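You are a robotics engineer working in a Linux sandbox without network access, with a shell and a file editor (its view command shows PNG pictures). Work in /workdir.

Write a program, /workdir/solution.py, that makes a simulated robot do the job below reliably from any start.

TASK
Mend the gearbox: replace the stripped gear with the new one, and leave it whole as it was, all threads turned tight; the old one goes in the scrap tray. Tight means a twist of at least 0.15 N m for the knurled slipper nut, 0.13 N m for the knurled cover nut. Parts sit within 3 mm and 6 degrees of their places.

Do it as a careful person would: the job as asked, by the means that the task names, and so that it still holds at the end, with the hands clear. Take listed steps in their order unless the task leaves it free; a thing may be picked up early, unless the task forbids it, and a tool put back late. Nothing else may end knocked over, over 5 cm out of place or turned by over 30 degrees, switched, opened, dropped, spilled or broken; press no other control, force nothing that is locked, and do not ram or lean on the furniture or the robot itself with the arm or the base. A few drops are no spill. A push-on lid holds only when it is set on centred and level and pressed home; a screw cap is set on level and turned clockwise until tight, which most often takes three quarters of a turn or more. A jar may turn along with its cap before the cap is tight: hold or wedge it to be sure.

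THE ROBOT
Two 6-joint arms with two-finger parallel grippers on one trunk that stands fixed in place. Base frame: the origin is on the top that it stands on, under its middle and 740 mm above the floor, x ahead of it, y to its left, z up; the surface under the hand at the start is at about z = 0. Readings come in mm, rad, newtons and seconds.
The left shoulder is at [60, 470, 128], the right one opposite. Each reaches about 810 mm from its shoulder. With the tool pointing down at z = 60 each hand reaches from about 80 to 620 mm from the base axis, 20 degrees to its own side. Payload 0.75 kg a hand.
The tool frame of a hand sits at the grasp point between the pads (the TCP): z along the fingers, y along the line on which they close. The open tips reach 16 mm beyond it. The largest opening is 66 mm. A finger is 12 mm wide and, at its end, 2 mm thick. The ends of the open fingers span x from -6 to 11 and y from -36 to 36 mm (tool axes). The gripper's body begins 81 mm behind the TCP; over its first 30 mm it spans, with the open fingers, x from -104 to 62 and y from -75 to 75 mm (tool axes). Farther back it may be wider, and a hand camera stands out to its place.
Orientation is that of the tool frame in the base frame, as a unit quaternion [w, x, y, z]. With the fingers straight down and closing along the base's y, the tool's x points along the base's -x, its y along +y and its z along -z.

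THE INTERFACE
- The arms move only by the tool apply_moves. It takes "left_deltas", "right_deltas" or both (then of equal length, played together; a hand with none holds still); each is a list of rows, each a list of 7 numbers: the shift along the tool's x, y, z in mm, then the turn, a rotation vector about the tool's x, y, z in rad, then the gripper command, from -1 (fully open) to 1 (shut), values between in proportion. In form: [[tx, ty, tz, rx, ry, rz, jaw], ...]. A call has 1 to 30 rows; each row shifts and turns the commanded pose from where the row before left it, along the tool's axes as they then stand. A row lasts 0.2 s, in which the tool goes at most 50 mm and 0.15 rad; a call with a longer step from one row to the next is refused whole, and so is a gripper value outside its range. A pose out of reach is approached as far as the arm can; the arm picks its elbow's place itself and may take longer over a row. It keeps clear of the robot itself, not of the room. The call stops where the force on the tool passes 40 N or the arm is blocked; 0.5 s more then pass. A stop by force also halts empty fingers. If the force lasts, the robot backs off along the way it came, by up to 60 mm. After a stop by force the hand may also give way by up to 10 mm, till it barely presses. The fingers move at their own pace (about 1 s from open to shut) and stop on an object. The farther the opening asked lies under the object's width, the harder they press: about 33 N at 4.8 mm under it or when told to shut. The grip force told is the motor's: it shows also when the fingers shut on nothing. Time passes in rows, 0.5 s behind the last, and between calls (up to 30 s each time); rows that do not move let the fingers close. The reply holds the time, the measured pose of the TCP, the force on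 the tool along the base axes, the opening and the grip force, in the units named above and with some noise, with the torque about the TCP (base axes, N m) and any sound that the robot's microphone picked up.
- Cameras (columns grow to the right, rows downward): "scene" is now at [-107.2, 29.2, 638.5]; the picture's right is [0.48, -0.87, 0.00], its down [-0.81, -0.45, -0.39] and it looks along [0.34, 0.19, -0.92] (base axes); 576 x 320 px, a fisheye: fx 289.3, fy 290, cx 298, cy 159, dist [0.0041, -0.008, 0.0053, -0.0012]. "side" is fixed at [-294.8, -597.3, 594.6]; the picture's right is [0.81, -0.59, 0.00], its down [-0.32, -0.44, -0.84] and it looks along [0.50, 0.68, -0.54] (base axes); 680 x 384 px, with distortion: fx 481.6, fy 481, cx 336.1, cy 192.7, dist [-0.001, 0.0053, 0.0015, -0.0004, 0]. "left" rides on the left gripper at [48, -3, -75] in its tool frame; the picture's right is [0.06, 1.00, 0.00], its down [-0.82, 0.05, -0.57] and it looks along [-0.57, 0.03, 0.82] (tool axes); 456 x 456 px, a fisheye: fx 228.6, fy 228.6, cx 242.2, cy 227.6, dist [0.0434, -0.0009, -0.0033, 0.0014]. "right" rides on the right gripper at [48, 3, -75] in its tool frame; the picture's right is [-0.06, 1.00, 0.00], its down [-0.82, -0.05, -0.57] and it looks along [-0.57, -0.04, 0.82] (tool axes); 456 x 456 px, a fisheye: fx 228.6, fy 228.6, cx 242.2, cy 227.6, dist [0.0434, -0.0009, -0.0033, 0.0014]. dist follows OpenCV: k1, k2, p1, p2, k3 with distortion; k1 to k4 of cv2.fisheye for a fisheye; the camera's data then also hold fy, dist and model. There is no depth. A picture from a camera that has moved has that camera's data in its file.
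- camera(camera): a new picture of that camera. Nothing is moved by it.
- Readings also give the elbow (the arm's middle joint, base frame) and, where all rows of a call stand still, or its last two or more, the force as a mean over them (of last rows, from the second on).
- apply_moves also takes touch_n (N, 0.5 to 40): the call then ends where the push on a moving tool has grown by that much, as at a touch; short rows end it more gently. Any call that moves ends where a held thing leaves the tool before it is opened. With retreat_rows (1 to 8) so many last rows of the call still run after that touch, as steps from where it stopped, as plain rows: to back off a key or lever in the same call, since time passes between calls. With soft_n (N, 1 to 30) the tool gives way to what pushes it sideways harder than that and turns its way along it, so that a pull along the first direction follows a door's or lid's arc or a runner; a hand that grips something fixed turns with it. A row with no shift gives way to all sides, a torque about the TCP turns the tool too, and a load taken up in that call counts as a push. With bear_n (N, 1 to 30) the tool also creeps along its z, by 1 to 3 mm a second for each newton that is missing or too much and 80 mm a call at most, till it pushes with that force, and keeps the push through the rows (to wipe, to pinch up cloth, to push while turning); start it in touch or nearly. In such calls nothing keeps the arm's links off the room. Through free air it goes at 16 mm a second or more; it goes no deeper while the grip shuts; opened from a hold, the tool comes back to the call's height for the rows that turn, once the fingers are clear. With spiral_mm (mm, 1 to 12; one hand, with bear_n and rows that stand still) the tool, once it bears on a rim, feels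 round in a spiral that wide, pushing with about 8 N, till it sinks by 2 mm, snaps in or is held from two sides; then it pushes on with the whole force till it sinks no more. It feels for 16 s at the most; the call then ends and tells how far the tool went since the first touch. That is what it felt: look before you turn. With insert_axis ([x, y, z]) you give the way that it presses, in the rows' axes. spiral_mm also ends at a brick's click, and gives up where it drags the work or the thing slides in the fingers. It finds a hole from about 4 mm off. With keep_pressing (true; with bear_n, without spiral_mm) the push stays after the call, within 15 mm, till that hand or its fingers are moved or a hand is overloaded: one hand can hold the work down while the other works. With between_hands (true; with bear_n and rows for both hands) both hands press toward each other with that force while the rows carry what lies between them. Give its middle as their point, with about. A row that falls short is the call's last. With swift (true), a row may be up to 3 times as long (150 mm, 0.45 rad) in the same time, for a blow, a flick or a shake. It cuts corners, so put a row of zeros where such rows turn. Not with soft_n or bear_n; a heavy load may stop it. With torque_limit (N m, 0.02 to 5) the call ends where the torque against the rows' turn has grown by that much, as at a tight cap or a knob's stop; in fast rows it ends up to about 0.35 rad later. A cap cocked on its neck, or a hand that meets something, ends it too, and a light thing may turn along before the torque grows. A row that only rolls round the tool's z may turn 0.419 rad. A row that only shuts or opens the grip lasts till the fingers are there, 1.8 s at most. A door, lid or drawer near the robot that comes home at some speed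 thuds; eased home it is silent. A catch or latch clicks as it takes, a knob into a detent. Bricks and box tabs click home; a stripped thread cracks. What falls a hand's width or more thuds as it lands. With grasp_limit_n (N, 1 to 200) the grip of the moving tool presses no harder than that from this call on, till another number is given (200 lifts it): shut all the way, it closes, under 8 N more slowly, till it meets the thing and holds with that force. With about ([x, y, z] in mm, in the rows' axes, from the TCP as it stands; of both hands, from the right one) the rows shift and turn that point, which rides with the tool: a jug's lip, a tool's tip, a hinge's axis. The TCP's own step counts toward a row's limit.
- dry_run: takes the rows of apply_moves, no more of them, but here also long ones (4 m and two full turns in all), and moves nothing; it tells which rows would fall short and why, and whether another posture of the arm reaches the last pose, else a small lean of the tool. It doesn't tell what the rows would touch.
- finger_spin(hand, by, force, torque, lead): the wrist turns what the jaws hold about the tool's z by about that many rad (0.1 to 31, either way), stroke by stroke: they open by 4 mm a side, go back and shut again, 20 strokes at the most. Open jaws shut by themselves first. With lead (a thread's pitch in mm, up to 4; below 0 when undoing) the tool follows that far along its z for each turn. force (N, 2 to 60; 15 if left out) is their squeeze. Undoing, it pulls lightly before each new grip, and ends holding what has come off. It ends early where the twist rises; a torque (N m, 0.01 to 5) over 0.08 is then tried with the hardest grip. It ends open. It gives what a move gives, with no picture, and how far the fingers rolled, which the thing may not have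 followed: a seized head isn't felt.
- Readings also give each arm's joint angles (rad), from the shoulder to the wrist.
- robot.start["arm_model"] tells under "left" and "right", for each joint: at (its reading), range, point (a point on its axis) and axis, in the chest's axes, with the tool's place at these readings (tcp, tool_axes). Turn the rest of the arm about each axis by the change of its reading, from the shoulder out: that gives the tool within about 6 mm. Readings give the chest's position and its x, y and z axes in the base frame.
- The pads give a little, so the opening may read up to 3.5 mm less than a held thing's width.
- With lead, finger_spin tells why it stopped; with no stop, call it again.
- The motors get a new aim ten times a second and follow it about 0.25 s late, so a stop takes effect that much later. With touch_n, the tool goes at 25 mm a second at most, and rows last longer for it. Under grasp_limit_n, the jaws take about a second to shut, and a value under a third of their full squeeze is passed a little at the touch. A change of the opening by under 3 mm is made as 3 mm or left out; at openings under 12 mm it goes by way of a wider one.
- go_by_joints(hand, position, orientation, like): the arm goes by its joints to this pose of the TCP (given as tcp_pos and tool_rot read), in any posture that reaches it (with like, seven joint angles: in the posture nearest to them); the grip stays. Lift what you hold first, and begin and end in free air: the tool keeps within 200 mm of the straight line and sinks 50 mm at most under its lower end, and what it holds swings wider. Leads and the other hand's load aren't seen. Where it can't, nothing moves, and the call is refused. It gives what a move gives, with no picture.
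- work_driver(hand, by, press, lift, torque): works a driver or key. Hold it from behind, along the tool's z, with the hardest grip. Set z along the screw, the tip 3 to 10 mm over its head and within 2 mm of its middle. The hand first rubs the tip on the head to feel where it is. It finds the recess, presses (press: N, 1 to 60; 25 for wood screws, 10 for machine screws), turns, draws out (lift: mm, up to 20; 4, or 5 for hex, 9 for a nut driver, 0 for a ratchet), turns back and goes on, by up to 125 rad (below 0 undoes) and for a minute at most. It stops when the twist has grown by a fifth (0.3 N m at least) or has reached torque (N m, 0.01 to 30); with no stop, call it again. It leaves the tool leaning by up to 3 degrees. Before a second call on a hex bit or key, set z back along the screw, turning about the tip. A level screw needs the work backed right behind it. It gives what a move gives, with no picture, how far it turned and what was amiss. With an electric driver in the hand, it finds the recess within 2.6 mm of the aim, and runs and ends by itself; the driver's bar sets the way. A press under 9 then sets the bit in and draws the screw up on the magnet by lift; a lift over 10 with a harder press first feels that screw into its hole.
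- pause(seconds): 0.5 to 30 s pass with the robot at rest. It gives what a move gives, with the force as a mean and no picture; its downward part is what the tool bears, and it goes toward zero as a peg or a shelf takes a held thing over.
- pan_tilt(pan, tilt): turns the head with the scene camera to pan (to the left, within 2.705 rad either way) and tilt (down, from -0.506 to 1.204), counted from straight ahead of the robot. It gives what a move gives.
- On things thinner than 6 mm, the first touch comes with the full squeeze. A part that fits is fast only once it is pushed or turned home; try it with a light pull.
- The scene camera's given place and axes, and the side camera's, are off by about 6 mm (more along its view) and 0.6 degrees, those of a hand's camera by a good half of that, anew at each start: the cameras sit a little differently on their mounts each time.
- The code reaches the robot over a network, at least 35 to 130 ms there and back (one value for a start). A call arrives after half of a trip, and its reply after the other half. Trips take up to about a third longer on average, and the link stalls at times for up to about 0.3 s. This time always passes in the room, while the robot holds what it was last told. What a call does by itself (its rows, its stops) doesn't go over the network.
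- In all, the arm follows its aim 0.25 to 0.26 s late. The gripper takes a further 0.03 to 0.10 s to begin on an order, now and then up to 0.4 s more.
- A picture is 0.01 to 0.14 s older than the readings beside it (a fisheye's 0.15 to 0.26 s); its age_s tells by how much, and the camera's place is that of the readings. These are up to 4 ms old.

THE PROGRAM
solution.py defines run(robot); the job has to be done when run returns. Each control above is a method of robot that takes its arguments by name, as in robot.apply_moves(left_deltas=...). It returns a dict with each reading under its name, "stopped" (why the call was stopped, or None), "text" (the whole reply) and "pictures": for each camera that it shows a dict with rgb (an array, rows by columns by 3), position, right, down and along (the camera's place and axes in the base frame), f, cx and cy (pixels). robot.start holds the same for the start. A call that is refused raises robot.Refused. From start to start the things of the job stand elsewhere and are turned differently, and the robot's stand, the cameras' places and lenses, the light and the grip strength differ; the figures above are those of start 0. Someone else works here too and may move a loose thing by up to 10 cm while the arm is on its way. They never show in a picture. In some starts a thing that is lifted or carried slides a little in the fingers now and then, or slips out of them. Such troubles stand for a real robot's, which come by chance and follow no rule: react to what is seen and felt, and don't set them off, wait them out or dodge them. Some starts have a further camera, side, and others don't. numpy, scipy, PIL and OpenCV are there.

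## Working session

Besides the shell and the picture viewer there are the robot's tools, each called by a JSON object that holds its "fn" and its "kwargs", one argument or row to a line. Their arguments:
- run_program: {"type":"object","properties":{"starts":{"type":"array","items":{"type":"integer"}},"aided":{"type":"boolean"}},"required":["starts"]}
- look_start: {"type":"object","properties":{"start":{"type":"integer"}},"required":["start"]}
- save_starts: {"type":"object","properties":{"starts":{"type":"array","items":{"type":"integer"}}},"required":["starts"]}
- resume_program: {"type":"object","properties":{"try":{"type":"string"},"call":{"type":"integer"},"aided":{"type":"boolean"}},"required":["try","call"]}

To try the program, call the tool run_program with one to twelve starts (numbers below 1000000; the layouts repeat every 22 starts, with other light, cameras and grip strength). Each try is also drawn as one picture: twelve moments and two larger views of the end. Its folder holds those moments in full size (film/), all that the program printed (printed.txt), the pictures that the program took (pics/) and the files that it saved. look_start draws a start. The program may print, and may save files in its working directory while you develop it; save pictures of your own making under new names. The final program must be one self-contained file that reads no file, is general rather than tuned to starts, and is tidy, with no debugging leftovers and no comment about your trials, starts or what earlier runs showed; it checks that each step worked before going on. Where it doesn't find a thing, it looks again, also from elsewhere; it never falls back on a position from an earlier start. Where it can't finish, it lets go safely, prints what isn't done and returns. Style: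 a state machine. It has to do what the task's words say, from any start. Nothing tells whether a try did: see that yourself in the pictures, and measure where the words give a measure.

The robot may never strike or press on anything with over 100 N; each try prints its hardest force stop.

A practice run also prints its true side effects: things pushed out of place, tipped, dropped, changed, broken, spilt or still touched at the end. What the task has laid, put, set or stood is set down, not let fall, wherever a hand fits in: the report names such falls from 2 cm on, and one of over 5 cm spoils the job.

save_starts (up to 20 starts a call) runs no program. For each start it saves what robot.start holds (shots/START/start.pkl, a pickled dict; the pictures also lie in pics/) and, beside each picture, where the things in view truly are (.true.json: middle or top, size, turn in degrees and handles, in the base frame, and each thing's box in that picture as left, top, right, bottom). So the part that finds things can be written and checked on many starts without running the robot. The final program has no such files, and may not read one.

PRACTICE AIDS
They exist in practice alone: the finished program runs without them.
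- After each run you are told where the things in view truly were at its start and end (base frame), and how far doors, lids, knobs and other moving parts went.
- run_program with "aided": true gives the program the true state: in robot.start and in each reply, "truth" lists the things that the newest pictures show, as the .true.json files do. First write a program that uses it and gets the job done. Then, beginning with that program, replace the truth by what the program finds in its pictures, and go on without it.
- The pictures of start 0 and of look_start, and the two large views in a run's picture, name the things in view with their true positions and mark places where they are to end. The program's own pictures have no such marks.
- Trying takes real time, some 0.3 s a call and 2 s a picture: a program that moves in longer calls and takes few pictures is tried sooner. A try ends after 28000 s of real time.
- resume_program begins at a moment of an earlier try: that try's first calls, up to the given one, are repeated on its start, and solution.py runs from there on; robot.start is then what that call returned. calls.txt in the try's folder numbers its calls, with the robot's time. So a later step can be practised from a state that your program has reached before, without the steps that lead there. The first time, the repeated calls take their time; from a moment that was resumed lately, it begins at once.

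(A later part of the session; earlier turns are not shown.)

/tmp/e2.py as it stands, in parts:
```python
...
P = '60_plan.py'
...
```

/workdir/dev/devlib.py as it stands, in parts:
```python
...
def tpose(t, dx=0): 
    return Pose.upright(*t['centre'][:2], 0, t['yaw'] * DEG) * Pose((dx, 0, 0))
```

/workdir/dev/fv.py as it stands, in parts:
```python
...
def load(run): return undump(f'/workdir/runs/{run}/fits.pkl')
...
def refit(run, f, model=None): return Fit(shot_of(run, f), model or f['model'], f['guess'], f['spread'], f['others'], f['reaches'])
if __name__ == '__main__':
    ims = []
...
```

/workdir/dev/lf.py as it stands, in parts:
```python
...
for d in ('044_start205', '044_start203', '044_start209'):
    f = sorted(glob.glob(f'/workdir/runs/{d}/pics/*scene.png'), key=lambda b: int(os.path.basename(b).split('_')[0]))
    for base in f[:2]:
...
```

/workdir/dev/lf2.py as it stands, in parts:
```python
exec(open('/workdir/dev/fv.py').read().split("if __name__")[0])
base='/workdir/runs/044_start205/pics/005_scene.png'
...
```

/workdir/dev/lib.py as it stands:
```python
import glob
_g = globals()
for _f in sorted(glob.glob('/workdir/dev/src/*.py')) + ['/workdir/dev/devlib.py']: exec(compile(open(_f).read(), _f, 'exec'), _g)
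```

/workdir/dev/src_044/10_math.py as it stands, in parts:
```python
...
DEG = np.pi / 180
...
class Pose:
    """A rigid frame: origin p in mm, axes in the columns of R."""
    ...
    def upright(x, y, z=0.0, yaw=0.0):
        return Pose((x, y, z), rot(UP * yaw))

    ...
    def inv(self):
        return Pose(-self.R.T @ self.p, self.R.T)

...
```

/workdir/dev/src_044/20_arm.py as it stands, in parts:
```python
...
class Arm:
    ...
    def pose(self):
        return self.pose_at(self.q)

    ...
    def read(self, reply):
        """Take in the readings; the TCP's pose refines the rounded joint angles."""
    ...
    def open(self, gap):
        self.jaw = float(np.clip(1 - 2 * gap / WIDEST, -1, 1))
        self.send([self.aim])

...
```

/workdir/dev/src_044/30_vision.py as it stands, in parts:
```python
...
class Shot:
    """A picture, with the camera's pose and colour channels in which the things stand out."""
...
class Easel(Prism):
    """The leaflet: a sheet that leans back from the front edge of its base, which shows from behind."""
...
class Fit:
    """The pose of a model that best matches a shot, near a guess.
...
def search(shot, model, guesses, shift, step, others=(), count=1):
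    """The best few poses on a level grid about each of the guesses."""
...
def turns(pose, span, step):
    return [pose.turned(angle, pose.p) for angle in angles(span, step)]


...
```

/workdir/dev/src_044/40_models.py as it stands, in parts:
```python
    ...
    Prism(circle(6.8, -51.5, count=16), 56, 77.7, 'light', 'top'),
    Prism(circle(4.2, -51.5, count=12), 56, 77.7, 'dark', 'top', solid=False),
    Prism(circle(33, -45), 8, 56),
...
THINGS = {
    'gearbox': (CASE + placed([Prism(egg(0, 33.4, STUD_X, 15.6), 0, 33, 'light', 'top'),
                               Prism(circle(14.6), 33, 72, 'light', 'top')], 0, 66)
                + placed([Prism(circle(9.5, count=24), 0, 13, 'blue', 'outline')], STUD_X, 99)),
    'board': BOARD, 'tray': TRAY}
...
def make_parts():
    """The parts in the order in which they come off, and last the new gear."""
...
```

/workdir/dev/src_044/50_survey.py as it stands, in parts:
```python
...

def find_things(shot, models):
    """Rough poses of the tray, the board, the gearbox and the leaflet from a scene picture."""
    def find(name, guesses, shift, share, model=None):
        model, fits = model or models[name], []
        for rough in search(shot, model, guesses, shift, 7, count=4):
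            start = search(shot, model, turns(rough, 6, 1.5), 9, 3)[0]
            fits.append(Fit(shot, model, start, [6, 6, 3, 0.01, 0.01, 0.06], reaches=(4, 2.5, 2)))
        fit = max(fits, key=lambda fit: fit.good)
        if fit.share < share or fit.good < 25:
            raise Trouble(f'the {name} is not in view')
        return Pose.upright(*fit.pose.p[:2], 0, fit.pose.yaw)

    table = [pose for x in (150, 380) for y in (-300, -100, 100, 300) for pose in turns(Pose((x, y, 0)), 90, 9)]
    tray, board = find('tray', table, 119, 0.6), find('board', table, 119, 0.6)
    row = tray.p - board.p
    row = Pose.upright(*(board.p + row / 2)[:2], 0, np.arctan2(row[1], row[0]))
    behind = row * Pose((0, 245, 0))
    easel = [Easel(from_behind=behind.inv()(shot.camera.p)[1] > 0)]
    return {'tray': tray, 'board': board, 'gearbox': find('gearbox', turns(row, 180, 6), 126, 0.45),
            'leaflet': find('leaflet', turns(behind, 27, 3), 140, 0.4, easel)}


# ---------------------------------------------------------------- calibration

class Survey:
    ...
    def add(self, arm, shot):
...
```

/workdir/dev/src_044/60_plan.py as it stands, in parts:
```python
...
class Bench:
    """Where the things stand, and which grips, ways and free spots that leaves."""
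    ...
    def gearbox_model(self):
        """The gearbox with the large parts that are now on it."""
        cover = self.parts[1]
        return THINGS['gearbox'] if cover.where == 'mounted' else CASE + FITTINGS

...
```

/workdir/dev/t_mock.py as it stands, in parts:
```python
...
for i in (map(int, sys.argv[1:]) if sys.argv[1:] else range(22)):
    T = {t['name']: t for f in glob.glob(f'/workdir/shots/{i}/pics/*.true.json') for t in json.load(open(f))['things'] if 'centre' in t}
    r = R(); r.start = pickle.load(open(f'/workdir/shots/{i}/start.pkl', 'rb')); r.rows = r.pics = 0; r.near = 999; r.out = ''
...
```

View /tmp/s.png

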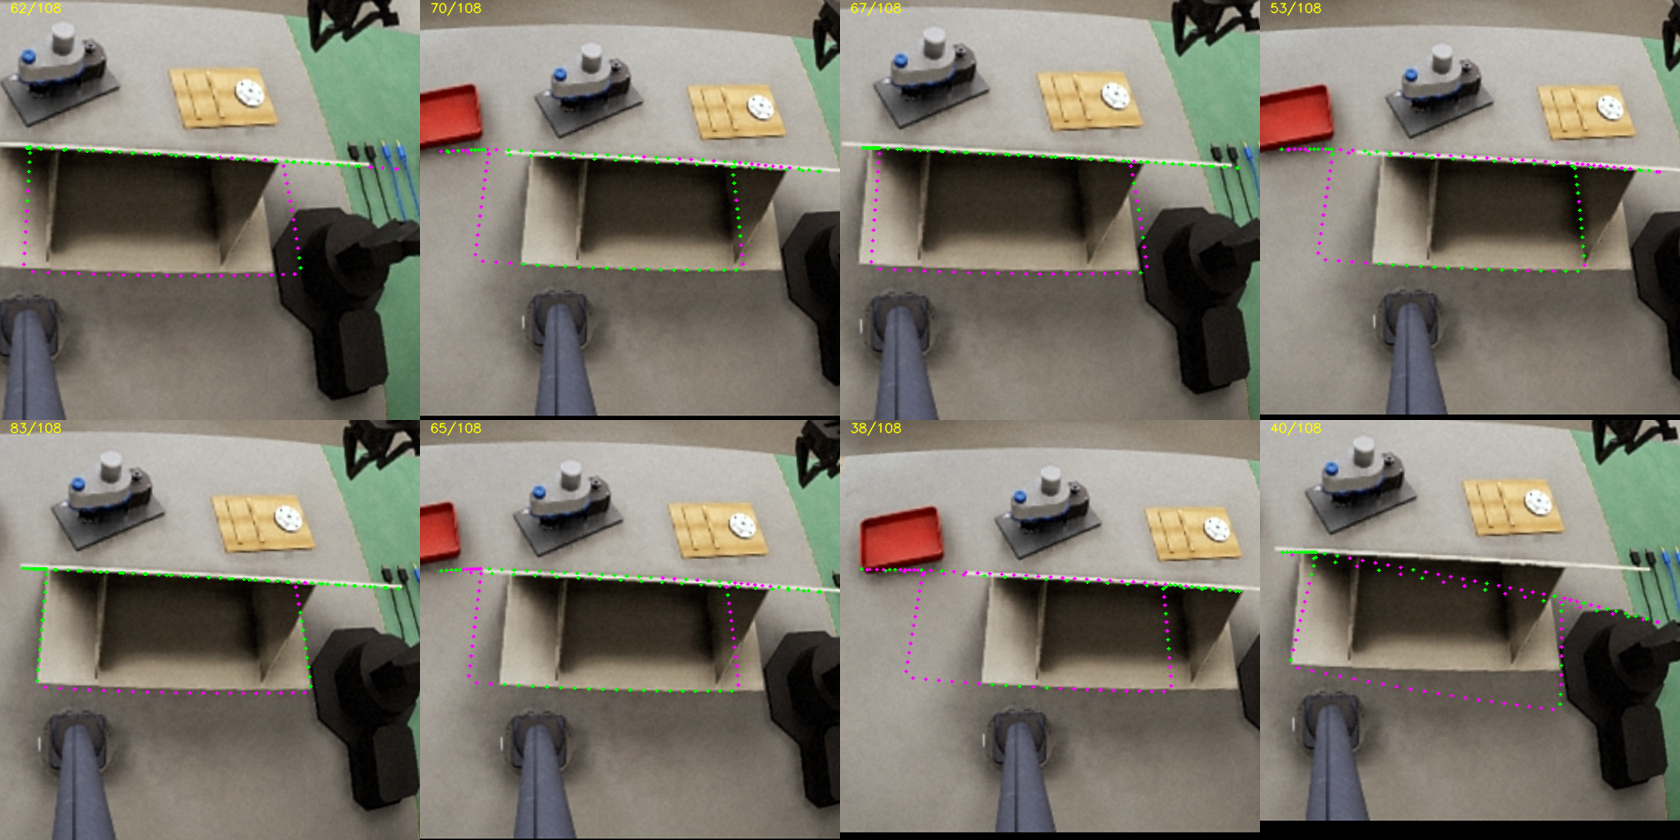

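```bash
cd /workdir/dev; cat > lf3.py <<'EOF'
exec(open('/workdir/dev/fv.py').read().split("if __name__")[0])
import re, time
part, parts = int(sys.argv[1]), int(sys.argv[2])
TR = {}
for i in range(22):
    TR[i] = {t['name']: t for f in glob.glob(f'/workdir/shots/{i}/pics/*.true.json') for t in json.load(open(f))['things'] if 'centre' in t}
files = []
seen=set()
for d in sorted(glob.glob('/workdir/runs/0[234]*'))[::-1]:
    m = re.search(r'start(\d+)$', d)
    if not m: continue
    s = int(m.group(1))
    if s in seen: continue
    f = [b for b in sorted(glob.glob(d + '/pics/*scene.png')) if not os.path.basename(b).startswith('000')]
    if f: seen.add(s); files.append((s, f[0]))
files = files[part::parts]
print(len(files))
out = []
for s, base in files:
    j = json.load(open(base[:-4] + '.json')); j['rgb'] = np.array(Image.open(base).convert('RGB'))
    shot = Shot(j); T = TR[s % 22]
    try: P = find_things(shot, THINGS)
    except Trouble as e: print(s, e); continue
    tray, board = P['tray'], P['board']
    row = tray.p - board.p
    row = Pose.upright(*(board.p + row / 2)[:2], 0, np.arctan2(row[1], row[0]))
    behind = row * Pose((0, 245, 0))
    model = [Easel(from_behind=behind.inv()(shot.camera.p)[1] > 0)]
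    fits = []
    t0=time.time()
    for rough in search(shot, model, turns(behind, 27, 3), 140, 7, count=14):
        start = search(shot, model, turns(rough, 6, 1.5), 9, 3)[0]
        fits.append(Fit(shot, model, start, [6, 6, 3, 0.01, 0.01, 0.06], reaches=(4, 2.5, 2)))
    true = tpose(T['leaflet'])
    g = [t for n, t in T.items() if 'gearbox' in n.lower() or 'chassis' in n.lower()]
    def err(f): return np.round(true.inv()(f.pose.p)[:2]).astype(int).tolist()
    b4 = max(fits[:4], key=lambda f: f.good); b = max(fits, key=lambda f: f.good)
    print(s, s % 22, 'B' if behind.inv()(shot.camera.p)[1] > 0 else 'F', 'old', err(b4), b4.good, 'new', err(b), b.good, b.count, 'rank', fits.index(b), round(time.time()-t0,1), flush=True)
EOF
(OMP_NUM_THREADS=1 timeout 500 python lf3.py 0 2 > /tmp/a0.txt 2>&1 &  OMP_NUM_THREADS=1 timeout 500 python lf3.py 1 2 > /tmp/a1.txt 2>&1; wait); cat /tmp/a0.txt /tmp/a1.txt | sort -k2,2n | cut -c1-110
```

```text
0 0 F old [5, 8] 59 new [5, 8] 59 64 rank 0 0.3
132 0 F old [17, 8] 52 new [17, 8] 52 64 rank 0 0.3
198 0 F old [9, 8] 61 new [9, 8] 61 64 rank 0 0.3
44 0 F old [-9, 10] 63 new [-9, 10] 63 64 rank 0 0.3
47
48
111 1 F old [-2, -9] 64 new [-2, -9] 64 64 rank 0 0.3
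155 1 F old [3, -2] 61 new [3, -2] 61 64 rank 0 0.3
199 1 F old [5, -2] 52 new [5, -2] 52 64 rank 0 0.3
45 1 F old [-2, 2] 61 new [-2, 2] 61 64 rank 0 0.3
67 1 F old [-15, 2] 52 new [-15, 2] 52 64 rank 0 0.3
89 1 F old [-15, 11] 55 new [-15, 11] 55 64 rank 0 0.3
134 2 F old [7, 12] 52 new [7, 12] 52 64 rank 0 0.3
2 2 F old [6, 5] 54 new [6, 5] 54 64 rank 0 0.3
200 2 F old [8, -9] 60 new [8, -9] 60 64 rank 0 0.3
24 2 F old [3, -7] 64 new [3, -7] 64 64 rank 0 0.3
113 3 F old [-4, 3] 62 new [-4, 3] 62 64 rank 0 0.3
179 3 F old [-4, 4] 44 new [-4, 4] 44 64 rank 0 0.3
201 3 F old [1, -1] 62 new [1, -1] 62 64 rank 0 0.3
47 3 F old [-7, 15] 49 new [-7, 15] 49 64 rank 0 0.3
69 3 F old [-3, -9] 62 new [-3, -9] 62 64 rank 0 0.3
136 4 F old [-5, 3] 63 new [-5, 3] 63 64 rank 0 0.3
158 4 F old [5, -12] 64 new [5, -12] 64 64 rank 0 0.3
202 4 F old [6, 3] 62 new [6, 3] 62 64 rank 0 0.3
26 4 F old [-4, 9] 58 new [-4, 9] 58 64 rank 0 0.3
4 4 F old [-2, -2] 58 new [-2, -2] 58 64 rank 0 0.3
48 4 F old [8, 21] 41 new [8, 21] 41 53 rank 0 0.3
70 4 F old [-13, 11] 46 new [-13, 11] 46 58 rank 0 0.3
115 5 B old [6, 2] 77 new [6, 2] 77 108 rank 0 0.5
181 5 B old [12, 3] 78 new [12, 3] 78 108 rank 0 0.6
203 5 B old [4, -2] 85 new [4, -2] 85 108 rank 0 0.5
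27 5 B old [4, -2] 89 new [4, -2] 89 108 rank 0 0.5
49 5 B old [13, 2] 77 new [13, 2] 77 108 rank 0 0.5
138 6 F old [-5, 5] 61 new [-5, 5] 61 64 rank 0 0.3
182 6 F old [-2, 14] 52 new [-2, 14] 52 64 rank 0 0.2
204 6 F old [-1, -7] 63 new [-1, -7] 63 64 rank 0 0.3
28 6 F old [-1, 10] 54 new [-1, 10] 54 64 rank 0 0.3
139 7 B old [6, 1] 89 new [6, 1] 89 108 rank 0 0.5
205 7 B old [63, 16] 70 new [-8, 21] 83 108 rank 4 0.5
29 7 B old [-4, 1] 81 new [-4, 1] 81 108 rank 0 0.5
140 8 F old [-20, 10] 36 new [-20, 10] 36 56 rank 0 0.3
184 8 F old [-4, 5] 52 new [-4, 5] 52 64 rank 0 0.3
206 8 F old [-4, 0] 52 new [-4, 0] 52 64 rank 0 0.3
30 8 F old [9, 10] 48 new [9, 10] 48 60 rank 0 0.3
141 9 F old [5, 10] 44 new [5, 10] 44 64 rank 0 0.3
185 9 F old [-5, 6] 44 new [-5, 6] 44 64 rank 0 0.3
207 9 F old [-2, 16] 52 new [-2, 16] 52 64 rank 0 0.3
31 9 F old [-7, 4] 44 new [-7, 4] 44 64 rank 0 0.3
9 9 F old [3, 9] 53 new [3, 9] 53 64 rank 0 0.3
10 10 F old [5, 2] 57 new [5, 2] 57 59 rank 0 0.3
120 10 F old [4, -2] 32 new [4, -2] 32 64 rank 0 0.3
164 10 F old [-9, -6] 52 new [-9, -6] 52 64 rank 0 0.3
208 10 F old [-2, 3] 44 new [-2, 3] 44 56 rank 0 0.3
32 10 F old [7, -7] 44 new [7, -7] 44 64 rank 0 0.3
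54 10 F old [-6, 6] 44 new [-6, 6] 44 62 rank 0 0.3
76 10 F old [3, 3] 61 new [3, 3] 61 64 rank 0 0.3
143 11 B old [-1, -8] 84 new [8, -8] 86 108 rank 4 0.5
187 11 B old [9, 0] 90 new [9, 0] 90 108 rank 0 0.5
209 11 B old [1, 8] 84 new [1, 8] 84 108 rank 0 0.5
33 11 B old [11, 11] 91 new [11, 11] 91 108 rank 0 0.5
55 11 B old [-3, -3] 94 new [-3, -3] 94 108 rank 0 0.5
122 12 F old [-7, 5] 58 new [-7, 5] 58 64 rank 0 0.3
166 12 F old [10, -6] 63 new [10, -6] 63 64 rank 0 0.3
34 12 F old [-6, 11] 50 new [-6, 11] 50 64 rank 0 0.3
56 12 F old [3, 5] 51 new [3, 5] 51 64 rank 0 0.3
78 12 F old [15, 11] 54 new [15, 11] 54 64 rank 0 0.3
13 13 B old [-4, 2] 78 new [-4, 2] 78 108 rank 0 0.5
145 13 B old [0, 2] 90 new [0, 2] 90 108 rank 0 0.5
189 13 B old [6, -4] 95 new [6, -4] 95 108 rank 0 0.6
35 13 B old [5, 1] 85 new [5, 1] 85 108 rank 0 0.5
124 14 F old [-7, 2] 52 new [-7, 2] 52 64 rank 0 0.3
168 14 F old [-4, -9] 63 new [-4, -9] 63 64 rank 0 0.3
36 14 F old [7, 2] 44 new [7, -3] 48 64 rank 8 0.3
58 14 F old [-4, 7] 49 new [-4, 7] 49 61 rank 0 0.3
125 15 F old [-10, 7] 52 new [-10, 7] 52 64 rank 0 0.3
191 15 F old [-4, 5] 52 new [-4, 5] 52 64 rank 0 0.3
59 15 F old [-6, 7] 52 new [-6, 7] 52 64 rank 0 0.3
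16 16 F old [-3, 9] 62 new [-3, 9] 62 64 rank 0 0.3
192 16 F old [-8, 12] 52 new [-8, 12] 52 64 rank 0 0.3
38 16 F old [-3, 0] 62 new [-3, 0] 62 64 rank 0 0.3
149 17 F old [6, -8] 62 new [6, -8] 62 64 rank 0 0.3
193 17 F old [14, 7] 44 new [14, 7] 44 64 rank 0 0.3
39 17 F old [-4, 2] 64 new [-4, 2] 64 64 rank 0 0.3
128 18 F old [-2, -3] 41 new [-2, -3] 41 64 rank 0 0.3
194 18 F old [1, 12] 53 new [1, 12] 53 64 rank 0 0.3
40 18 F old [-11, -2] 53 new [-11, -2] 53 64 rank 0 0.3
129 19 F old [-1, 2] 52 new [-1, 2] 52 64 rank 0 0.3
195 19 F old [-4, -1] 58 new [-4, -1] 58 64 rank 0 0.3
41 19 F old [1, 3] 53 new [1, 3] 53 64 rank 0 0.3
152 20 F old [5, 7] 49 new [5, 7] 49 54 rank 0 0.3
174 20 F old [7, -1] 44 new [7, -1] 44 55 rank 0 0.3
42 20 F old [-5, 12] 43 new [-5, 12] 43 54 rank 0 0.3
153 21 F old [9, 2] 44 new [9, 2] 44 64 rank 0 0.3
21 21 F old [-5, 0] 52 new [-5, 0] 52 64 rank 0 0.3
43 21 F old [-14, -5] 58 new [-14, -5] 58 64 rank 0 0.3
65 21 F old [-4, 3] 49 new [-4, 3] 49 61 rank 0 0.3
87 21 F old [-1, -4] 61 new [-1, -4] 61 64 rank 0 0.3
```

```bash
cd /workdir/dev; wc -l src/*; sed -n 1,300p src/70_job*.py
```

```text
   99 src/10_math.py
  275 src/20_arm.py
  376 src/30_vision.py
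  137 src/40_models.py
   85 src/50_survey.py
  254 src/60_plan.py
  618 src/70_job.py
 1844 total


# ---------------------------------------------------------------- the job

HEAD_POSES = [(0, 1.1), (0.45, 1.1), (-0.45, 1.1), (0, 0.85)]
SIDE_VIEWS = [(150, 0.6, 0), (110, -0.9, 0)]        # height, yaw toward the arm's own side, lean
GEARBOX_VIEWS = [(200, -1.2, 0), (175, 0, 0.25), (175, 1.2, 0), (175, 2.3, 0), (168, 0.5, -0.25), (168, -0.6, 0)]
WORK_HEIGHT = 100.0     # the gearbox is fitted about a point this high, where its place matters
SEARCH_SHIFTS = [(-200, 0, 0), (200, 0, 0), (0, -200, 0), (0, 200, 0)]
ARM_GIVE = 10.0         # the readings may go nearly this far while the hand is held fast
RUNNING_GRIP = 20
FIRM_TWIST = 0.25
MOST_FAILURES, MOST_STEPS = 4, 200


class Job:
    """The state machine. Each state is a method that gives the name of the next."""

    def __init__(self, robot):
        self.robot = robot
        self.arms = [Arm(robot, side) for side in ('left', 'right')]
        self.parts = make_parts()
        self.old_gear, self.new_gear = self.parts[-2:]
        self.new_gear.where = 'lost'
        self.bench = Bench(self.arms, self.parts)
        self.scene_bias = None      # what the scene camera's places are off by
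        self.arm = self.part = self.goal = self.trouble = None
        self.failures, self.doubts = Counter(), Counter()

    def run(self, state='survey'):
        for _ in range(MOST_STEPS):
            if state is None:
                return
            try:
                state = getattr(self, state)()
            except (Trouble, self.robot.Refused) as trouble:
                print(f'{state.replace("_", " ")} ({self.part.name if self.part else "all"}): {trouble}')
                self.trouble, step = trouble, (state, self.part, self.part and round(self.part.rise))
                self.failures[step] += 1
                state = 'give_up' if self.failures[step] > MOST_FAILURES else 'recover'
        self.give_up()

    # -- moving about

    def use(self, arm):
        """Work with this arm; the other gets out of its way."""
        if self.arm not in (None, arm):
            self.travel(self.arm.rest)
        self.arm = arm
        return arm

    def held_part(self):
        return next((part for part in self.parts if part.where == 'held'), None)

    def travel(self, target):
        part = self.held_part()
        height = TRAVEL_HEIGHT if part is None else max(TRAVEL_HEIGHT, part.clear + part.pinch[0] + 3)
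        self.arm.follow(self.bench.route(self.arm, target, height, part))

    def rise(self, by):
        """Straight up and slowly, from where the hand may be touching something."""
        self.arm.move(self.arm.at_height(self.arm.pose.p[2] + by), step=5, free=False)

    # -- looking

    def in_the_way(self, but=None):
        """What may hide a thing from the hand's camera."""
        things = self.bench.mounted(but) + [(FITTINGS, self.bench.places['gearbox'])] + self.bench.tall()
        part = self.held_part()
        return things + ([(part.model, self.arm.pose * part.held)] if part not in (None, but) else [])

    def doubt(self, what, times):
        """Whether to act on a doubt: only the first few times that it comes up with the present part and goal."""
        self.doubts[what, self.part, self.goal] += 1
        return self.doubts[what, self.part, self.goal] <= times

    def overview(self):
        """The large things as the scene camera sees them, from the first head pose that shows them all."""
        models = {**THINGS, 'gearbox': self.bench.gearbox_model()}
        for pan, tilt in HEAD_POSES:
            self.robot.pan_tilt(pan=pan, tilt=tilt)
            time.sleep(0.3)
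            try:
                return find_things(Shot(self.robot.camera(camera='scene')['pictures']['scene']), models)
            except Trouble as trouble:
                self.trouble = trouble
        raise self.trouble

    def sight_gearbox(self, shot, part=None):
        """Note where the gearbox stands, by its case and a part on it. After a look round, a poor view is let pass."""
        box = self.bench.places['gearbox']
        on_it = placed(part.model, part.x, part.seat + part.rise) if part and not part.askew else []
        guesses = turns(Pose.upright(*box.p[:2], WORK_HEIGHT, box.yaw), 8, 2)
        fit = locate(shot, placed(CASE + on_it, 0, -WORK_HEIGHT), guesses, 20,
                     [4, 4, 0.3, 0.3 * DEG, 0.3 * DEG, 2 * DEG], self.in_the_way(on_it and part))
        if fit.share >= 0.4 and fit.good >= 15:
            self.bench.places['gearbox'] = Pose.upright(*(fit.pose.p - UP * WORK_HEIGHT), fit.pose.yaw)
        elif self.doubt('gearbox', 1):
            raise Moved('the gearbox is not where it was')

    def sight_tray(self, shot):
        fit = locate(shot, TRAY, turns(self.bench.places['tray'], 6, 2), 20,
                     [5, 5, 1, 0.3 * DEG, 0.3 * DEG, 3 * DEG], self.in_the_way())
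        if fit.share >= 0.5 and fit.good >= 15:
            self.bench.places['tray'] = Pose.upright(*fit.pose.p[:2], 0, fit.pose.yaw)
        elif self.doubt('tray', 1):
            raise Moved('the tray is not where it was')

    def match_loose(self, shot, part, guess, shift):
        """The best fit of the part within the shift of a pose. The disc may lie on the plate's hub or not."""
        others = self.in_the_way() + [(CASE, self.bench.places['gearbox'])]
        spread = [4, 4, part.radius ** 2 / 1000, 0.002, 0.002, 0.002 if part.round else 0.06]
        guesses = [guess]
        if part is self.parts[6]:
            floor, ray = self.bench.support(guess.p)[1], shot.camera.p - guess.p
            guesses = [guess.shifted(ray * (z - guess.p[2]) / ray[2]) for z in (floor, floor + PLATE_HUB)]
        fits = [locate(shot, part.model, turns(at, 0 if part.round else 9, 3), shift, spread, others) for at in guesses]
        return max(fits, key=lambda fit: fit.good - 2 * fit.strain)

    def sight_loose(self, part, shift):
        fit = self.match_loose(self.arm.look(), part, part.pose, shift)
        if not (part.shows_in(fit, 0.55) or shift < 5 and fit.share > 0.4):
            part.where = 'lost'
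            raise Trouble('it is not where it was')
        part.pose = Pose.upright(*fit.pose.p[:2], fit.guess.p[2], fit.pose.yaw)

    def sight_held(self, shot, part):
        """Note how the part sits in the fingers now. One that has tipped or slid down is askew."""
        self.check_grip(part)
        hand = self.arm.pose
        guesses, spread = [hand * part.held], [2, 2, 0.1, 0.02, 0.02, 0.002]
        if not part.round:
            guesses = [turned for slid, swing in product((0, 4), angles(15, 2.5))
                       for turned in turns(hand * Pose((0, 0, slid), rot((0, swing, 0))) * part.held, 6, 2)]
            spread = [2, 2, 1.5, 0.04, 0.04, 0.04]
        fit = locate(shot, part.model, guesses, 4, spread)
        if fit.share < 0.45:
            part.askew |= self.doubt('hold', 2)
            return
        seen = hand.inv() * part.levelled(fit.pose)
        if part.round and self.goal == 'gearbox' and (seen.p - part.held.p)[0] > 0.8:
            part.askew |= self.doubt('slide', 2)
        part.held, part.askew = seen, part.askew or fit.pose.tilt > 5 * DEG

    def seen_rise(self, shot, part):
        """How far over its seat the part shows on the gearbox, or None if it doesn't."""
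        others, spread = self.in_the_way(part), [0.7, 0.7, 2, 0.01, 0.01, 0.01]
        fits = [Fit(shot, part.model, self.bench.mount(part, part.seat + rise), spread, others, (3, 2, 2))
                for rise in (0, 3, 6, 10)]
        fit = max(fits, key=lambda fit: fit.good - (fit.count + fit.guess.p[2]) / 2)
        return fit.pose.p[2] - self.bench.mount(part, part.seat).p[2] if part.shows_in(fit, 0.55) else None

    def spot_mounted(self, shot, part):
        """Note it if the lost part shows on its shaft or stud."""
        self.sight_gearbox(shot)
        rise = self.seen_rise(shot, part)
        if rise is not None:
            part.where, part.askew = 'mounted', rise > 2 and not part.thread
            part.rise = part.rise if part.thread else rise * part.askew
        return rise is not None

    def spot_loose(self, shot, part, near):
        """Note it if the lost part shows anywhere round a point."""
        bench = self.bench
        guesses = [Pose.upright(x, y, bench.support((x, y))[1])
                   for x, y in near[:2] + np.mgrid[-120:121:40, -120:121:40].reshape(2, -1).T]
        if not part.round:
            guesses = [turned for guess in guesses for turned in turns(guess, 180, 10)]
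        found = search(shot, part.model, guesses, 20, 2.5, self.in_the_way(), count=10)
        found = [Pose([*pose.p[:2], bench.support(pose.p)[1]], pose.R) for pose in found]
        fits = [self.match_loose(shot, part, guess, 3) for guess in [part.pose] + found]
        fits = [fit for fit in fits if part.shows_in(fit, 0.62) and not bench.taken(fit.pose.p)]
        if fits:
            pose = max(fits, key=lambda fit: fit.good).pose
            part.where, part.askew, part.pose = 'loose', False, Pose.upright(*pose.p, pose.yaw)
        return bool(fits)

    # -- gripping

    def check_grip(self, part):
        if not part.fills(self.arm.gap):
            raise Trouble(f'the fingers are {self.arm.gap:.0f} mm apart on it')

    def grasp(self, part, target, force=FULL_GRIP):
        """Lower the open fingers round the part and shut them; round a flat one they go down till they touch.

        Gives how much higher than expected the part was felt.
        """
        arm, felt = self.arm, 0.0
        lies_flat = part.where == 'loose' and part.pose.p[2] < self.bench.support(part.pose.p)[1] + 5
        by_feel = part.pinch[0] <= part.ledge and (part.ledge or lies_flat)
        if by_feel:
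            target = target.shifted(UP * (part.ledge - part.pinch[0] + 3))
        arm.move(target, step=5)
        arm.centre(target, 0.9)
        if by_feel:
            self.feel_down()
            felt = arm.pose.p[2] - target.p[2] + 3
        arm.shut(force)
        self.check_grip(part)
        return felt

    def feel_down(self):
        """Lower the hand until it, or what it holds, rests on something."""
        for _ in range(4):
            if self.arm.press(5) < (4 if self.arm.borne > 8 else 1.2):
                return

    def take_hold(self, part, at, target):
        """Grasp the part that stands at a pose, and note how it sits in the fingers."""
        felt = self.grasp(part, target)
        part.held, part.where = self.arm.pose.inv() * at.shifted(UP * felt), 'held'

    def on_mount(self, part, grip, turn=0.0):
        """The fingertips' pose on the mounted part."""
        return part.grasp(self.bench.mount(part), self.bench.places['gearbox'].yaw + grip.yaw + turn, grip.lean)

    def approach(self, part, grip, turn=0.0):
        """Bring the open fingers just over the mounted part, by sight."""
        arm = self.use(grip.arm)
        arm.open(part.opening)
        self.travel(self.on_mount(part, grip, turn).shifted(UP * (part.clear - part.seat - part.rise)))
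        self.sight_gearbox(arm.look(), part)
        arm.move(self.on_mount(part, grip, turn).shifted(UP * 12), step=8)
        self.sight_gearbox(arm.look(), part)

    def lift_off(self, part):
        """Draw the held part up until it is clear of the gearbox."""
        self.rise(part.clear - self.foot(part))
        if self.foot(part) < part.clear - 7:
            part.where = 'mounted'
            raise Trouble('it is held fast')
        self.sight_held(self.arm.look(), part)

    def foot(self, part):
        """The height of the held part's foot over the table."""
        return (self.arm.pose * part.held).p[2] - self.bench.places['gearbox'].p[2]

    def comes_off(self, part):
        """Pull lightly at the nut in the fingers: does it follow farther than the arm gives? If not, put it back."""
        lifted = 0.0
        for pulls in range(1, 8):
            lifted -= self.arm.press(-7)
            if not 1.5 * pulls < lifted < ARM_GIVE:
                break
        if 1.5 < lifted < ARM_GIVE:
            self.feel_down()
        self.check_grip(part)
        return lifted >= ARM_GIVE

    def turn_nut(self, part, angle, step=0.27, **options):
        """Turn the gripped nut along its thread. Near the tip, bear on it so that it stays on. Gives the angle made."""
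        lead = part.thread.pitch / (2 * np.pi)
        rise = np.clip(part.rise + lead * angle, 0, part.free_rise) - np.clip(part.rise, 0, part.free_rise)
        near_tip = part.rise > part.free_rise - 2 * part.thread.pitch
        made = self.arm.turn(angle, self.bench.mount(part).p, step, rise, 4.0 if near_tip else 1.5, **options)
        part.rise = np.clip(part.rise + lead * made, 0, part.free_rise)
        return made

    def grip_anew(self, part, grip, turn, force):
        """Let go of the nut, turn the hand to the start of the next stroke and grip again."""
        arm = self.arm
        arm.open(part.opening)
        arm.turn(arm.turn_to(self.on_mount(part, grip, turn)), self.bench.mount(part).p, 0.38, free=True)
        self.sight_gearbox(arm.look(), part)
        self.grasp(part, self.on_mount(part, grip, turn), force)

    def pass_gate(self, part, gate):
        """Try the held part at the gate's offsets until it sinks through.

        A nut sinks by little, so the height of its gate is felt first, with the nut well off centre.
        """
        z = gate.z
        if part.thread:
            z = self.land(part, gate, *rot(UP * part.grip.yaw)[:2, 1] * 5, 0)
            z = z if abs(z - gate.z) < 2.5 else gate.z
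            self.rise(gate.z + 4 - self.foot(part))
        for offset in gate.offsets:
            if self.land(part, gate, *offset) < z - gate.sink:
                return
            self.rise(gate.z + 4 - self.foot(part))
        part.askew = True
        raise Trouble('it does not go on')

    def land(self, part, gate, x, y, twist):
        """Lower the held part on the gate at an offset. Gives the height that its foot gets down to."""
        if gate.loose:
            above = self.bench.mount(part, gate.z + 3) * Pose.upright(x, y, 0, twist)
            target = part.carried(above, self.bench.places['gearbox'].yaw + part.grip.yaw)
            self.arm.move(target, step=4)
            self.arm.centre(target, 0.6)
        else:
            self.slide(part, gate.z + 3)
            self.arm.turn(twist, self.bench.mount(part).p, 0.02)
        return self.push_down(part, gate.z - gate.sink - 3)

    def push_down(self, part, z):
        """Press the held part down softly till it stops or is under a height. Gives its foot's lowest height."""
        lowest = np.inf
        for presses in range(5):
```

```bash
cd /workdir/dev; sed -n 362,900p src/70_job*.py
```

```text
                self.bench.places[name] = pose
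        return 'decide'

    def decide(self):
        """Choose the part that is next, where it has to go, and the step that brings it on."""
        old = self.old_gear
        missing = [part for part in self.parts[::-1] if part is not old
                   and (part.where != 'mounted' or part.askew or part.thread and not part.tight)]
        if old.where == 'mounted':
            part = self.held_part() or next(part for part in self.parts if part.where == 'mounted')
            self.goal = 'tray' if part is old else 'table'
        elif old.where != 'loose' or not self.bench.in_tray(old.pose):
            part, self.goal = old, 'tray'
        elif missing:
            part, self.goal = missing[0], 'gearbox'
        else:
            self.part = None
            return 'inspect'
        lost = [part for part in self.parts if part.where == 'lost']
        self.part = part = lost[0] if lost and part.where != 'held' else part
        if part.where == 'lost':
            return 'find'
        if part.where == 'loose':
            return 'pick_up'
        if part.where == 'held':
            return 'put_on' if self.goal == 'gearbox' and not (part.onward or part.askew) else 'set_down'
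        if self.goal == 'gearbox' and not part.askew:
            return 'screw_on'
        return 'unscrew' if part.thread else 'take_off'

    def unscrew(self):
        """Turn the nut back, stroke by stroke, till it comes off."""
        part = self.part
        part.grip, part.onward = self.bench.plan(part, 'table', self.arm)
        part.tight, grip = False, part.grip
        self.approach(part, grip, -grip.span)
        self.grasp(part, self.on_mount(part, grip, -grip.span))
        turned = self.turn_nut(part, grip.span)
        while part.rise < part.free_rise - 0.2 or not self.comes_off(part):
            if turned > 2 * np.pi * (part.thread.turns + 3):
                raise Trouble('it does not come off')
            self.grip_anew(part, grip, -grip.span, FULL_GRIP if turned < 3 else RUNNING_GRIP)
            turned += self.turn_nut(part, grip.span)
        self.arm.shut()
        part.held, part.where = part.grasp(Pose(), 0, grip.lean).inv(), 'held'
        self.lift_off(part)
        return 'decide'

    def take_off(self):
        """Lift the topmost part off the gearbox."""
        part = self.part
        part.grip, part.onward = self.bench.plan(part, 'tray' if self.goal == 'tray' else 'table', self.arm)
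        self.approach(part, part.grip)
        self.take_hold(part, self.bench.mount(part), self.on_mount(part, part.grip))
        self.lift_off(part)
        return 'decide'

    def set_down(self):
        """Lay the held part in the tray or on a free spot of the table."""
        part, arm, bench, grip = self.part, self.arm, self.bench, self.part.grip
        scrap = self.goal == 'tray' and not part.onward
        spot = bench.in_the_tray() if scrap else bench.free_spot(part, [grip, part.onward or grip])
        yaw = spot and bench.table_yaw(part, spot, grip)
        if yaw is None:
            part.onward = None if part.onward else grip
            raise Trouble('there is no room for it')
        self.travel(part.carried(spot.shifted(UP * (130 if scrap else 25)), yaw))
        shot = arm.look()
        self.sight_held(shot, part)
        if scrap:
            self.sight_tray(shot)
            spot = bench.in_the_tray()
            arm.move(part.carried(spot.shifted(UP * 45), yaw))
        jutting = max(0, -part.held.inv().p[2])     # of the fingertips, below its foot
        arm.move(part.carried(spot.shifted(UP * (jutting + (11 if part.askew else 6))), yaw), step=6)
        self.feel_down()
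        at = arm.pose * part.held
        if at.p[2] > spot.p[2] + jutting + 7 and not part.askew:
            bench.shunned.append(spot)
            raise Trouble('something lies under it')
        arm.open(part.opening)
        part.where, part.pose, part.askew = 'loose', Pose.upright(*at.p[:2], spot.p[2], at.yaw), False
        self.rise(28)
        self.sight_loose(part, 9)
        return 'decide'

    def find(self):
        """Look for a lost part from several sides: where it was last, on the gearbox, and then farther off."""
        part, bench = self.part, self.bench
        last, mount = part.pose.p, bench.mount(part).p
        for place in [last, mount, *(last + SEARCH_SHIFTS)]:
            arms = sorted(self.arms, key=lambda arm: length(place - arm.shoulder))
            for arm, yaw in product(arms if place is last else arms[:1], (0, 1.6, -1.6)):
                self.use(arm).open(WIDEST)
                back = rot(UP * (arm.bearing(place) + yaw))[:, 0] * 45
                try:
                    self.travel(bench.viewpoint(arm, place - back, 150, yaw))
                except Trouble:
                    continue
                shot = arm.look()
                over_mount = length((place - mount)[:2]) < 40
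                if over_mount and self.spot_mounted(shot, part) or self.spot_loose(shot, part, place):
                    return 'decide'
        raise Moved('it is nowhere to be seen')

    def pick_up(self):
        """Take up a loose part in a grip that suits where it has to go."""
        part = self.part
        part.grip, part.onward = self.bench.plan(part, self.goal, self.arm)
        arm, lean = self.use(part.grip.arm), part.grip.lean
        yaw = self.bench.table_yaw(part, part.pose, part.grip)

        def target():
            return part.grasp(part.pose, yaw if part.round else part.pose.yaw + part.grip.yaw, lean)
        arm.open(part.opening)
        self.travel(target().shifted(UP * 45))
        self.sight_loose(part, 12)
        arm.move(target().shifted(UP * 14), step=7)
        self.sight_loose(part, 3)
        self.take_hold(part, part.pose, target())
        self.rise(22)
        self.sight_held(arm.look(), part)
        return 'decide'

    def put_on(self):
        """Lower the held part over its shaft or stud: a nut till its thread takes, any other down to its seat."""
        part, arm, bench, grip = self.part, self.arm, self.bench, self.part.grip

        def above(z):
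            return part.carried(bench.mount(part, z), bench.places['gearbox'].yaw + grip.yaw)
        part.rise = part.free_rise
        self.travel(above(part.clear))
        for z in (None, part.gates[0].z + 9):
            if z:
                arm.move(above(z), step=5)
            shot = arm.look()
            self.sight_held(shot, part)
            self.sight_gearbox(shot, self.parts[1] if part.x else None)
            if part.askew:
                raise Trouble('it sits askew in the fingers')
        for gate in part.gates:
            self.pass_gate(part, gate)
        if part.thread:
            self.turn_nut(part, -grip.span)
        else:
            self.slide(part, part.seat + 3)
            if self.push_down(part, part.seat) > part.seat + 3:
                part.askew = True
                raise Trouble('it does not go down to its seat')
        part.where = 'mounted'
        if part.thread:
            return 'screw_on'
        arm.open(part.opening)
        self.rise(part.pinch[1] + 10)
        shot = arm.look()
        self.sight_gearbox(shot)
        self.check_seated(shot, part)
        return 'decide'

    def check_seated(self, shot, part):
        rise = self.seen_rise(shot, part)
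        if rise is not None and rise > (3.5 if part.thread else 7.5):
            part.askew, part.rise = True, rise
            raise Trouble(f'it sits {rise:.0f} mm too high')

    def screw_on(self):
        """Run the nut down with a light grip, and tighten it with the full one."""
        part = self.part
        if self.arm.jaw < 1:
            part.grip = self.bench.plan(part, 'table', self.arm)[0]
            self.approach(part, part.grip)
        grip, arm, turned = part.grip, self.arm, 0.0
        while not part.tight:
            if turned > 2 * np.pi * (part.thread.turns + 3):
                part.askew = True
                raise Trouble('it does not get tight')
            self.grip_anew(part, grip, 0, RUNNING_GRIP)
            turned -= self.turn_nut(part, -grip.span, torque_limit=0.08)
            if arm.stalled or turned > 2 * np.pi * (part.thread.turns + 0.5):
                part.tight = self.tighten(part)
                turned += 1
        arm.open(part.opening)
        part.rise = 0.0
        self.rise(20)
        shot = arm.look()
        self.sight_gearbox(shot)
        self.check_seated(shot, part)
        return 'decide'

    def tighten(self, part):
        """Turn the nut on in short strokes till it is firm or the fingers slip round it. Tells whether it is tight."""
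        best, loaded = 0.0, 0
        for _ in range(3):
            self.grip_anew(part, part.grip, 0, FULL_GRIP)
            twists = [0.0, 0.0]
            for twist in self.arm.wring(0.65, self.bench.mount(part).p):
                twists.append(twist)
                best = max(best, np.mean(twists[-3:]))
                loaded += best > 0.1
                if best > FIRM_TWIST:
                    return True
                if self.arm.gap < part.width - 2:
                    break
            if not 0 < loaded < 20:
                break
        return loaded >= 20 and best > part.thread.tight

    def inspect(self):
        """See that the old gear still lies in the tray."""
        self.part, bench = self.old_gear, self.bench
        arm = self.use(min(self.arms, key=lambda arm: length(self.part.pose.p - arm.shoulder)))
        arm.open(WIDEST)
        self.travel(bench.viewpoint(arm, self.part.pose.p, 90))
        self.sight_tray(arm.look())
        self.sight_loose(self.part, 12)
        return 'finish' if bench.in_tray(self.part.pose) else 'decide'

    def finish(self):
        self.travel(self.arm.rest)
        print('The gear is replaced, both nuts are tight and the old gear lies in the scrap tray.')

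    def recover(self):
        """Get the hand clear after a failed step. A part that is not between the shut fingers is lost."""
        arm, part = self.arm, self.held_part() or self.part
        if self.scene_bias is None:
            return 'survey'
        if part and (part.where == 'held' or part.where == 'mounted' and part.thread and arm.jaw == 1):
            arm.shut()
            if not part.fills(arm.gap):
                part.pose = arm.pose * part.held if part.where == 'held' else self.bench.mount(part)
                part.where = 'lost'
        if self.held_part():
            self.rise(max(0, part.clear - self.foot(part)))
        else:
            arm.open(self.part.opening if self.part else WIDEST)
            self.rise(max(0, TRAVEL_HEIGHT - arm.pose.p[2]))
        return 'look_round' if isinstance(self.trouble, Moved) else 'decide'

    def give_up(self):
        """Lay down what is held, take the hands away and tell what is left."""
        steps = [self.recover, lambda: self.held_part() and self.set_down(), lambda: self.travel(self.arm.rest)]
        self.part, self.goal = self.held_part() or self.part, 'table'
        for step in steps if self.scene_bias is not None else []:
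            try:
                step()
            except (Trouble, self.robot.Refused) as trouble:
                print(trouble)
        old = self.old_gear
        if old.where != 'loose' or not self.bench.in_tray(old.pose):
            print('Not done: the stripped gear is not in the scrap tray.')
        for part in self.parts:
            if part is not old and (part.where != 'mounted' or part.askew or part.thread and not part.tight):
                print(f'Not done: the {part.name} is not {"tight" if part.thread else "in place"}.')


def run(robot):
    Job(robot).run()
```

```bash
cd /workdir/dev; cat > lf4.py <<'EOF'
exec(open('/workdir/dev/fv.py').read().split("if __name__")[0])
import re, time
part, parts = int(sys.argv[1]), int(sys.argv[2])
src = open('/workdir/dev/src/50_survey.py').read().split('# ---------------------------------------------------------------- calibration')[0]
exec(src.replace('def find_things', 'def find12').replace('count=4', 'count=12'))
files, seen = [], set()
for d in sorted(glob.glob('/workdir/runs/0[234]*'))[::-1]:
    m = re.search(r'start(\d+)$', d)
    if not m: continue
    s = int(m.group(1))
    if s in seen: continue
    f = [b for b in sorted(glob.glob(d + '/pics/*scene.png')) if not os.path.basename(b).startswith('000')]
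    if f: seen.add(s); files.append((s, f[0]))
n = 0; tt = []
for s, base in files[part::parts]:
    j = json.load(open(base[:-4] + '.json')); j['rgb'] = np.array(Image.open(base).convert('RGB'))
    shot = Shot(j)
    A = find_things(shot, THINGS); t0 = time.time(); B = find12(shot, THINGS); tt.append(time.time() - t0); n += 1
    for k in A:
        d = np.linalg.norm(A[k].p - B[k].p); dy = (A[k].yaw - B[k].yaw) / DEG
        if d > 0.01 or abs(dy) > 0.01: print(s, k, round(d, 1), round(dy, 1), flush=True)
print(n, 'pictures', round(np.mean(tt), 1), 's')
EOF
(OMP_NUM_THREADS=1 timeout 500 python lf4.py 0 2 > /tmp/a0.txt 2>&1 &  OMP_NUM_THREADS=1 timeout 500 python lf4.py 1 2 > /tmp/a1.txt 2>&1; wait); cat /tmp/a0.txt /tmp/a1.txt | cut -c1-110
```

```text
205 leaflet 71.3 0.0
Traceback (most recent call last):
  File "/workdir/dev/lf4.py", line 18, in <module>
    A = find_things(shot, THINGS); t0 = time.time(); B = find12(shot, THINGS); tt.append(time.time() - t0); n 
                                                         ~~~~~~^^^^^^^^^^^^^^
  File "<string>", line 23, in find12
  File "<string>", line 14, in find
Trouble: the gearbox is not in view
Traceback (most recent call last):
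  File "/workdir/dev/lf4.py", line 18, in <module>
    A = find_things(shot, THINGS); t0 = time.time(); B = find12(shot, THINGS); tt.append(time.time() - t0); n 
                                                         ~~~~~~^^^^^^^^^^^^^^
  File "<string>", line 23, in find12
  File "<string>", line 14, in find
Trouble: the gearbox is not in view
```

```bash
cd /workdir/dev; cat > lf5.py <<'EOF'
exec(open('/workdir/dev/fv.py').read().split("if __name__")[0])
import re, time
part, parts = int(sys.argv[1]), int(sys.argv[2])
files, seen = [], set()
for d in sorted(glob.glob('/workdir/runs/0[234]*'))[::-1]:
    m = re.search(r'start(\d+)$', d)
    if not m: continue
    s = int(m.group(1))
    if s in seen: continue
    f = [b for b in sorted(glob.glob(d + '/pics/*scene.png')) if not os.path.basename(b).startswith('000')]
    if f: seen.add(s); files.append((s, f[0]))
B = Bench.__new__(Bench)
parts_ = make_parts(); parts_[-1].where = 'lost'
class A: pass
B.parts = parts_; B.places = {}
gm = B.gearbox_model()
print(len(gm), len(THINGS['gearbox']))
for s, base in files[part::parts]:
    j = json.load(open(base[:-4] + '.json')); j['rgb'] = np.array(Image.open(base).convert('RGB'))
    shot = Shot(j)
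    P = find_things(shot, {**THINGS, 'gearbox': gm})
    tray, board = P['tray'], P['board']
    row = tray.p - board.p
    row = Pose.upright(*(board.p + row / 2)[:2], 0, np.arctan2(row[1], row[0]))
    fits = []
    for rough in search(shot, gm, turns(row, 180, 6), 126, 7, count=12):
        start = search(shot, gm, turns(rough, 6, 1.5), 9, 3)[0]
        fits.append(Fit(shot, gm, start, [6, 6, 3, 0.01, 0.01, 0.06], reaches=(4, 2.5, 2)))
    b4 = max(fits[:4], key=lambda f: f.good)
    riv = [f for f in fits if np.linalg.norm(f.pose.p - b4.pose.p) > 12 or abs(np.angle(np.exp(1j * (f.pose.yaw - b4.pose.yaw)))) > 0.2]
    r = max(riv, key=lambda f: f.good)
    print(s, s % 22, 'rank', fits.index(b4), b4.good, b4.count, round(b4.share, 2), 'rival', fits.index(r), r.good, r.count, round(r.share, 2), 'ratio', round(r.good / b4.good, 2), flush=True)
EOF
(OMP_NUM_THREADS=1 timeout 500 python lf5.py 0 2 > /tmp/a0.txt 2>&1 &  OMP_NUM_THREADS=1 timeout 500 python lf5.py 1 2 > /tmp/a1.txt 2>&1; wait); head -1 /tmp/a0.txt; cat /tmp/a0.txt /tmp/a1.txt | sort -k14,14nr | head -24 | cut -c1-110; cat /tmp/a0.txt /tmp/a1.txt | awk '{print $4}' | sort | uniq -c; cat /tmp/a0.txt /tmp/a1.txt | sort -k7,7n | head -12
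```

```text
9 9
47 3 rank 0 103 199 0.52 rival 1 60 197 0.3 ratio 0.58
122 12 rank 0 123 199 0.62 rival 1 60 188 0.32 ratio 0.49
128 18 rank 0 127 197 0.64 rival 1 62 194 0.32 ratio 0.49
145 13 rank 0 144 192 0.75 rival 2 71 196 0.36 ratio 0.49
78 12 rank 0 148 199 0.74 rival 1 72 188 0.38 ratio 0.49
89 1 rank 0 130 194 0.67 rival 1 64 194 0.33 ratio 0.49
115 5 rank 0 137 194 0.71 rival 1 66 196 0.34 ratio 0.48
34 12 rank 0 145 199 0.73 rival 1 69 195 0.35 ratio 0.48
10 10 rank 0 135 197 0.69 rival 3 64 196 0.33 ratio 0.47
181 5 rank 0 140 194 0.72 rival 2 66 197 0.34 ratio 0.47
191 15 rank 0 120 198 0.61 rival 3 57 208 0.27 ratio 0.47
139 7 rank 0 142 194 0.73 rival 1 65 198 0.33 ratio 0.46
203 5 rank 0 134 194 0.69 rival 7 62 197 0.31 ratio 0.46
205 7 rank 0 130 193 0.67 rival 1 60 194 0.31 ratio 0.46
26 4 rank 0 125 198 0.63 rival 2 57 205 0.28 ratio 0.46
49 5 rank 0 139 194 0.72 rival 2 64 196 0.33 ratio 0.46
56 12 rank 0 135 199 0.68 rival 1 62 188 0.33 ratio 0.46
67 1 rank 0 153 194 0.79 rival 1 70 193 0.36 ratio 0.46
189 13 rank 0 126 193 0.65 rival 1 57 198 0.29 ratio 0.45
206 8 rank 0 132 202 0.65 rival 1 60 207 0.29 ratio 0.45
35 13 rank 0 137 192 0.71 rival 1 60 197 0.3 ratio 0.44
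65 21 rank 0 125 196 0.64 rival 6 55 206 0.27 ratio 0.44
125 15 rank 0 112 198 0.57 rival 3 48 206 0.23 ratio 0.43
13 13 rank 0 141 193 0.73 rival 1 61 196 0.31 ratio 0.43
      2 
     95 0
9 9
9 9
47 3 rank 0 103 199 0.52 rival 1 60 197 0.3 ratio 0.58
125 15 rank 0 112 198 0.57 rival 3 48 206 0.23 ratio 0.43
191 15 rank 0 120 198 0.61 rival 3 57 208 0.27 ratio 0.47
122 12 rank 0 123 199 0.62 rival 1 60 188 0.32 ratio 0.49
184 8 rank 0 127 201 0.63 rival 2 50 204 0.25 ratio 0.39
26 4 rank 0 125 198 0.63 rival 2 57 205 0.28 ratio 0.46
128 18 rank 0 127 197 0.64 rival 1 62 194 0.32 ratio 0.49
198 0 rank 0 126 198 0.64 rival 5 54 204 0.26 ratio 0.43
2 2 rank 0 127 199 0.64 rival 6 45 198 0.23 ratio 0.35
58 14 rank 0 126 197 0.64 rival 2 53 193 0.27 ratio 0.42
```

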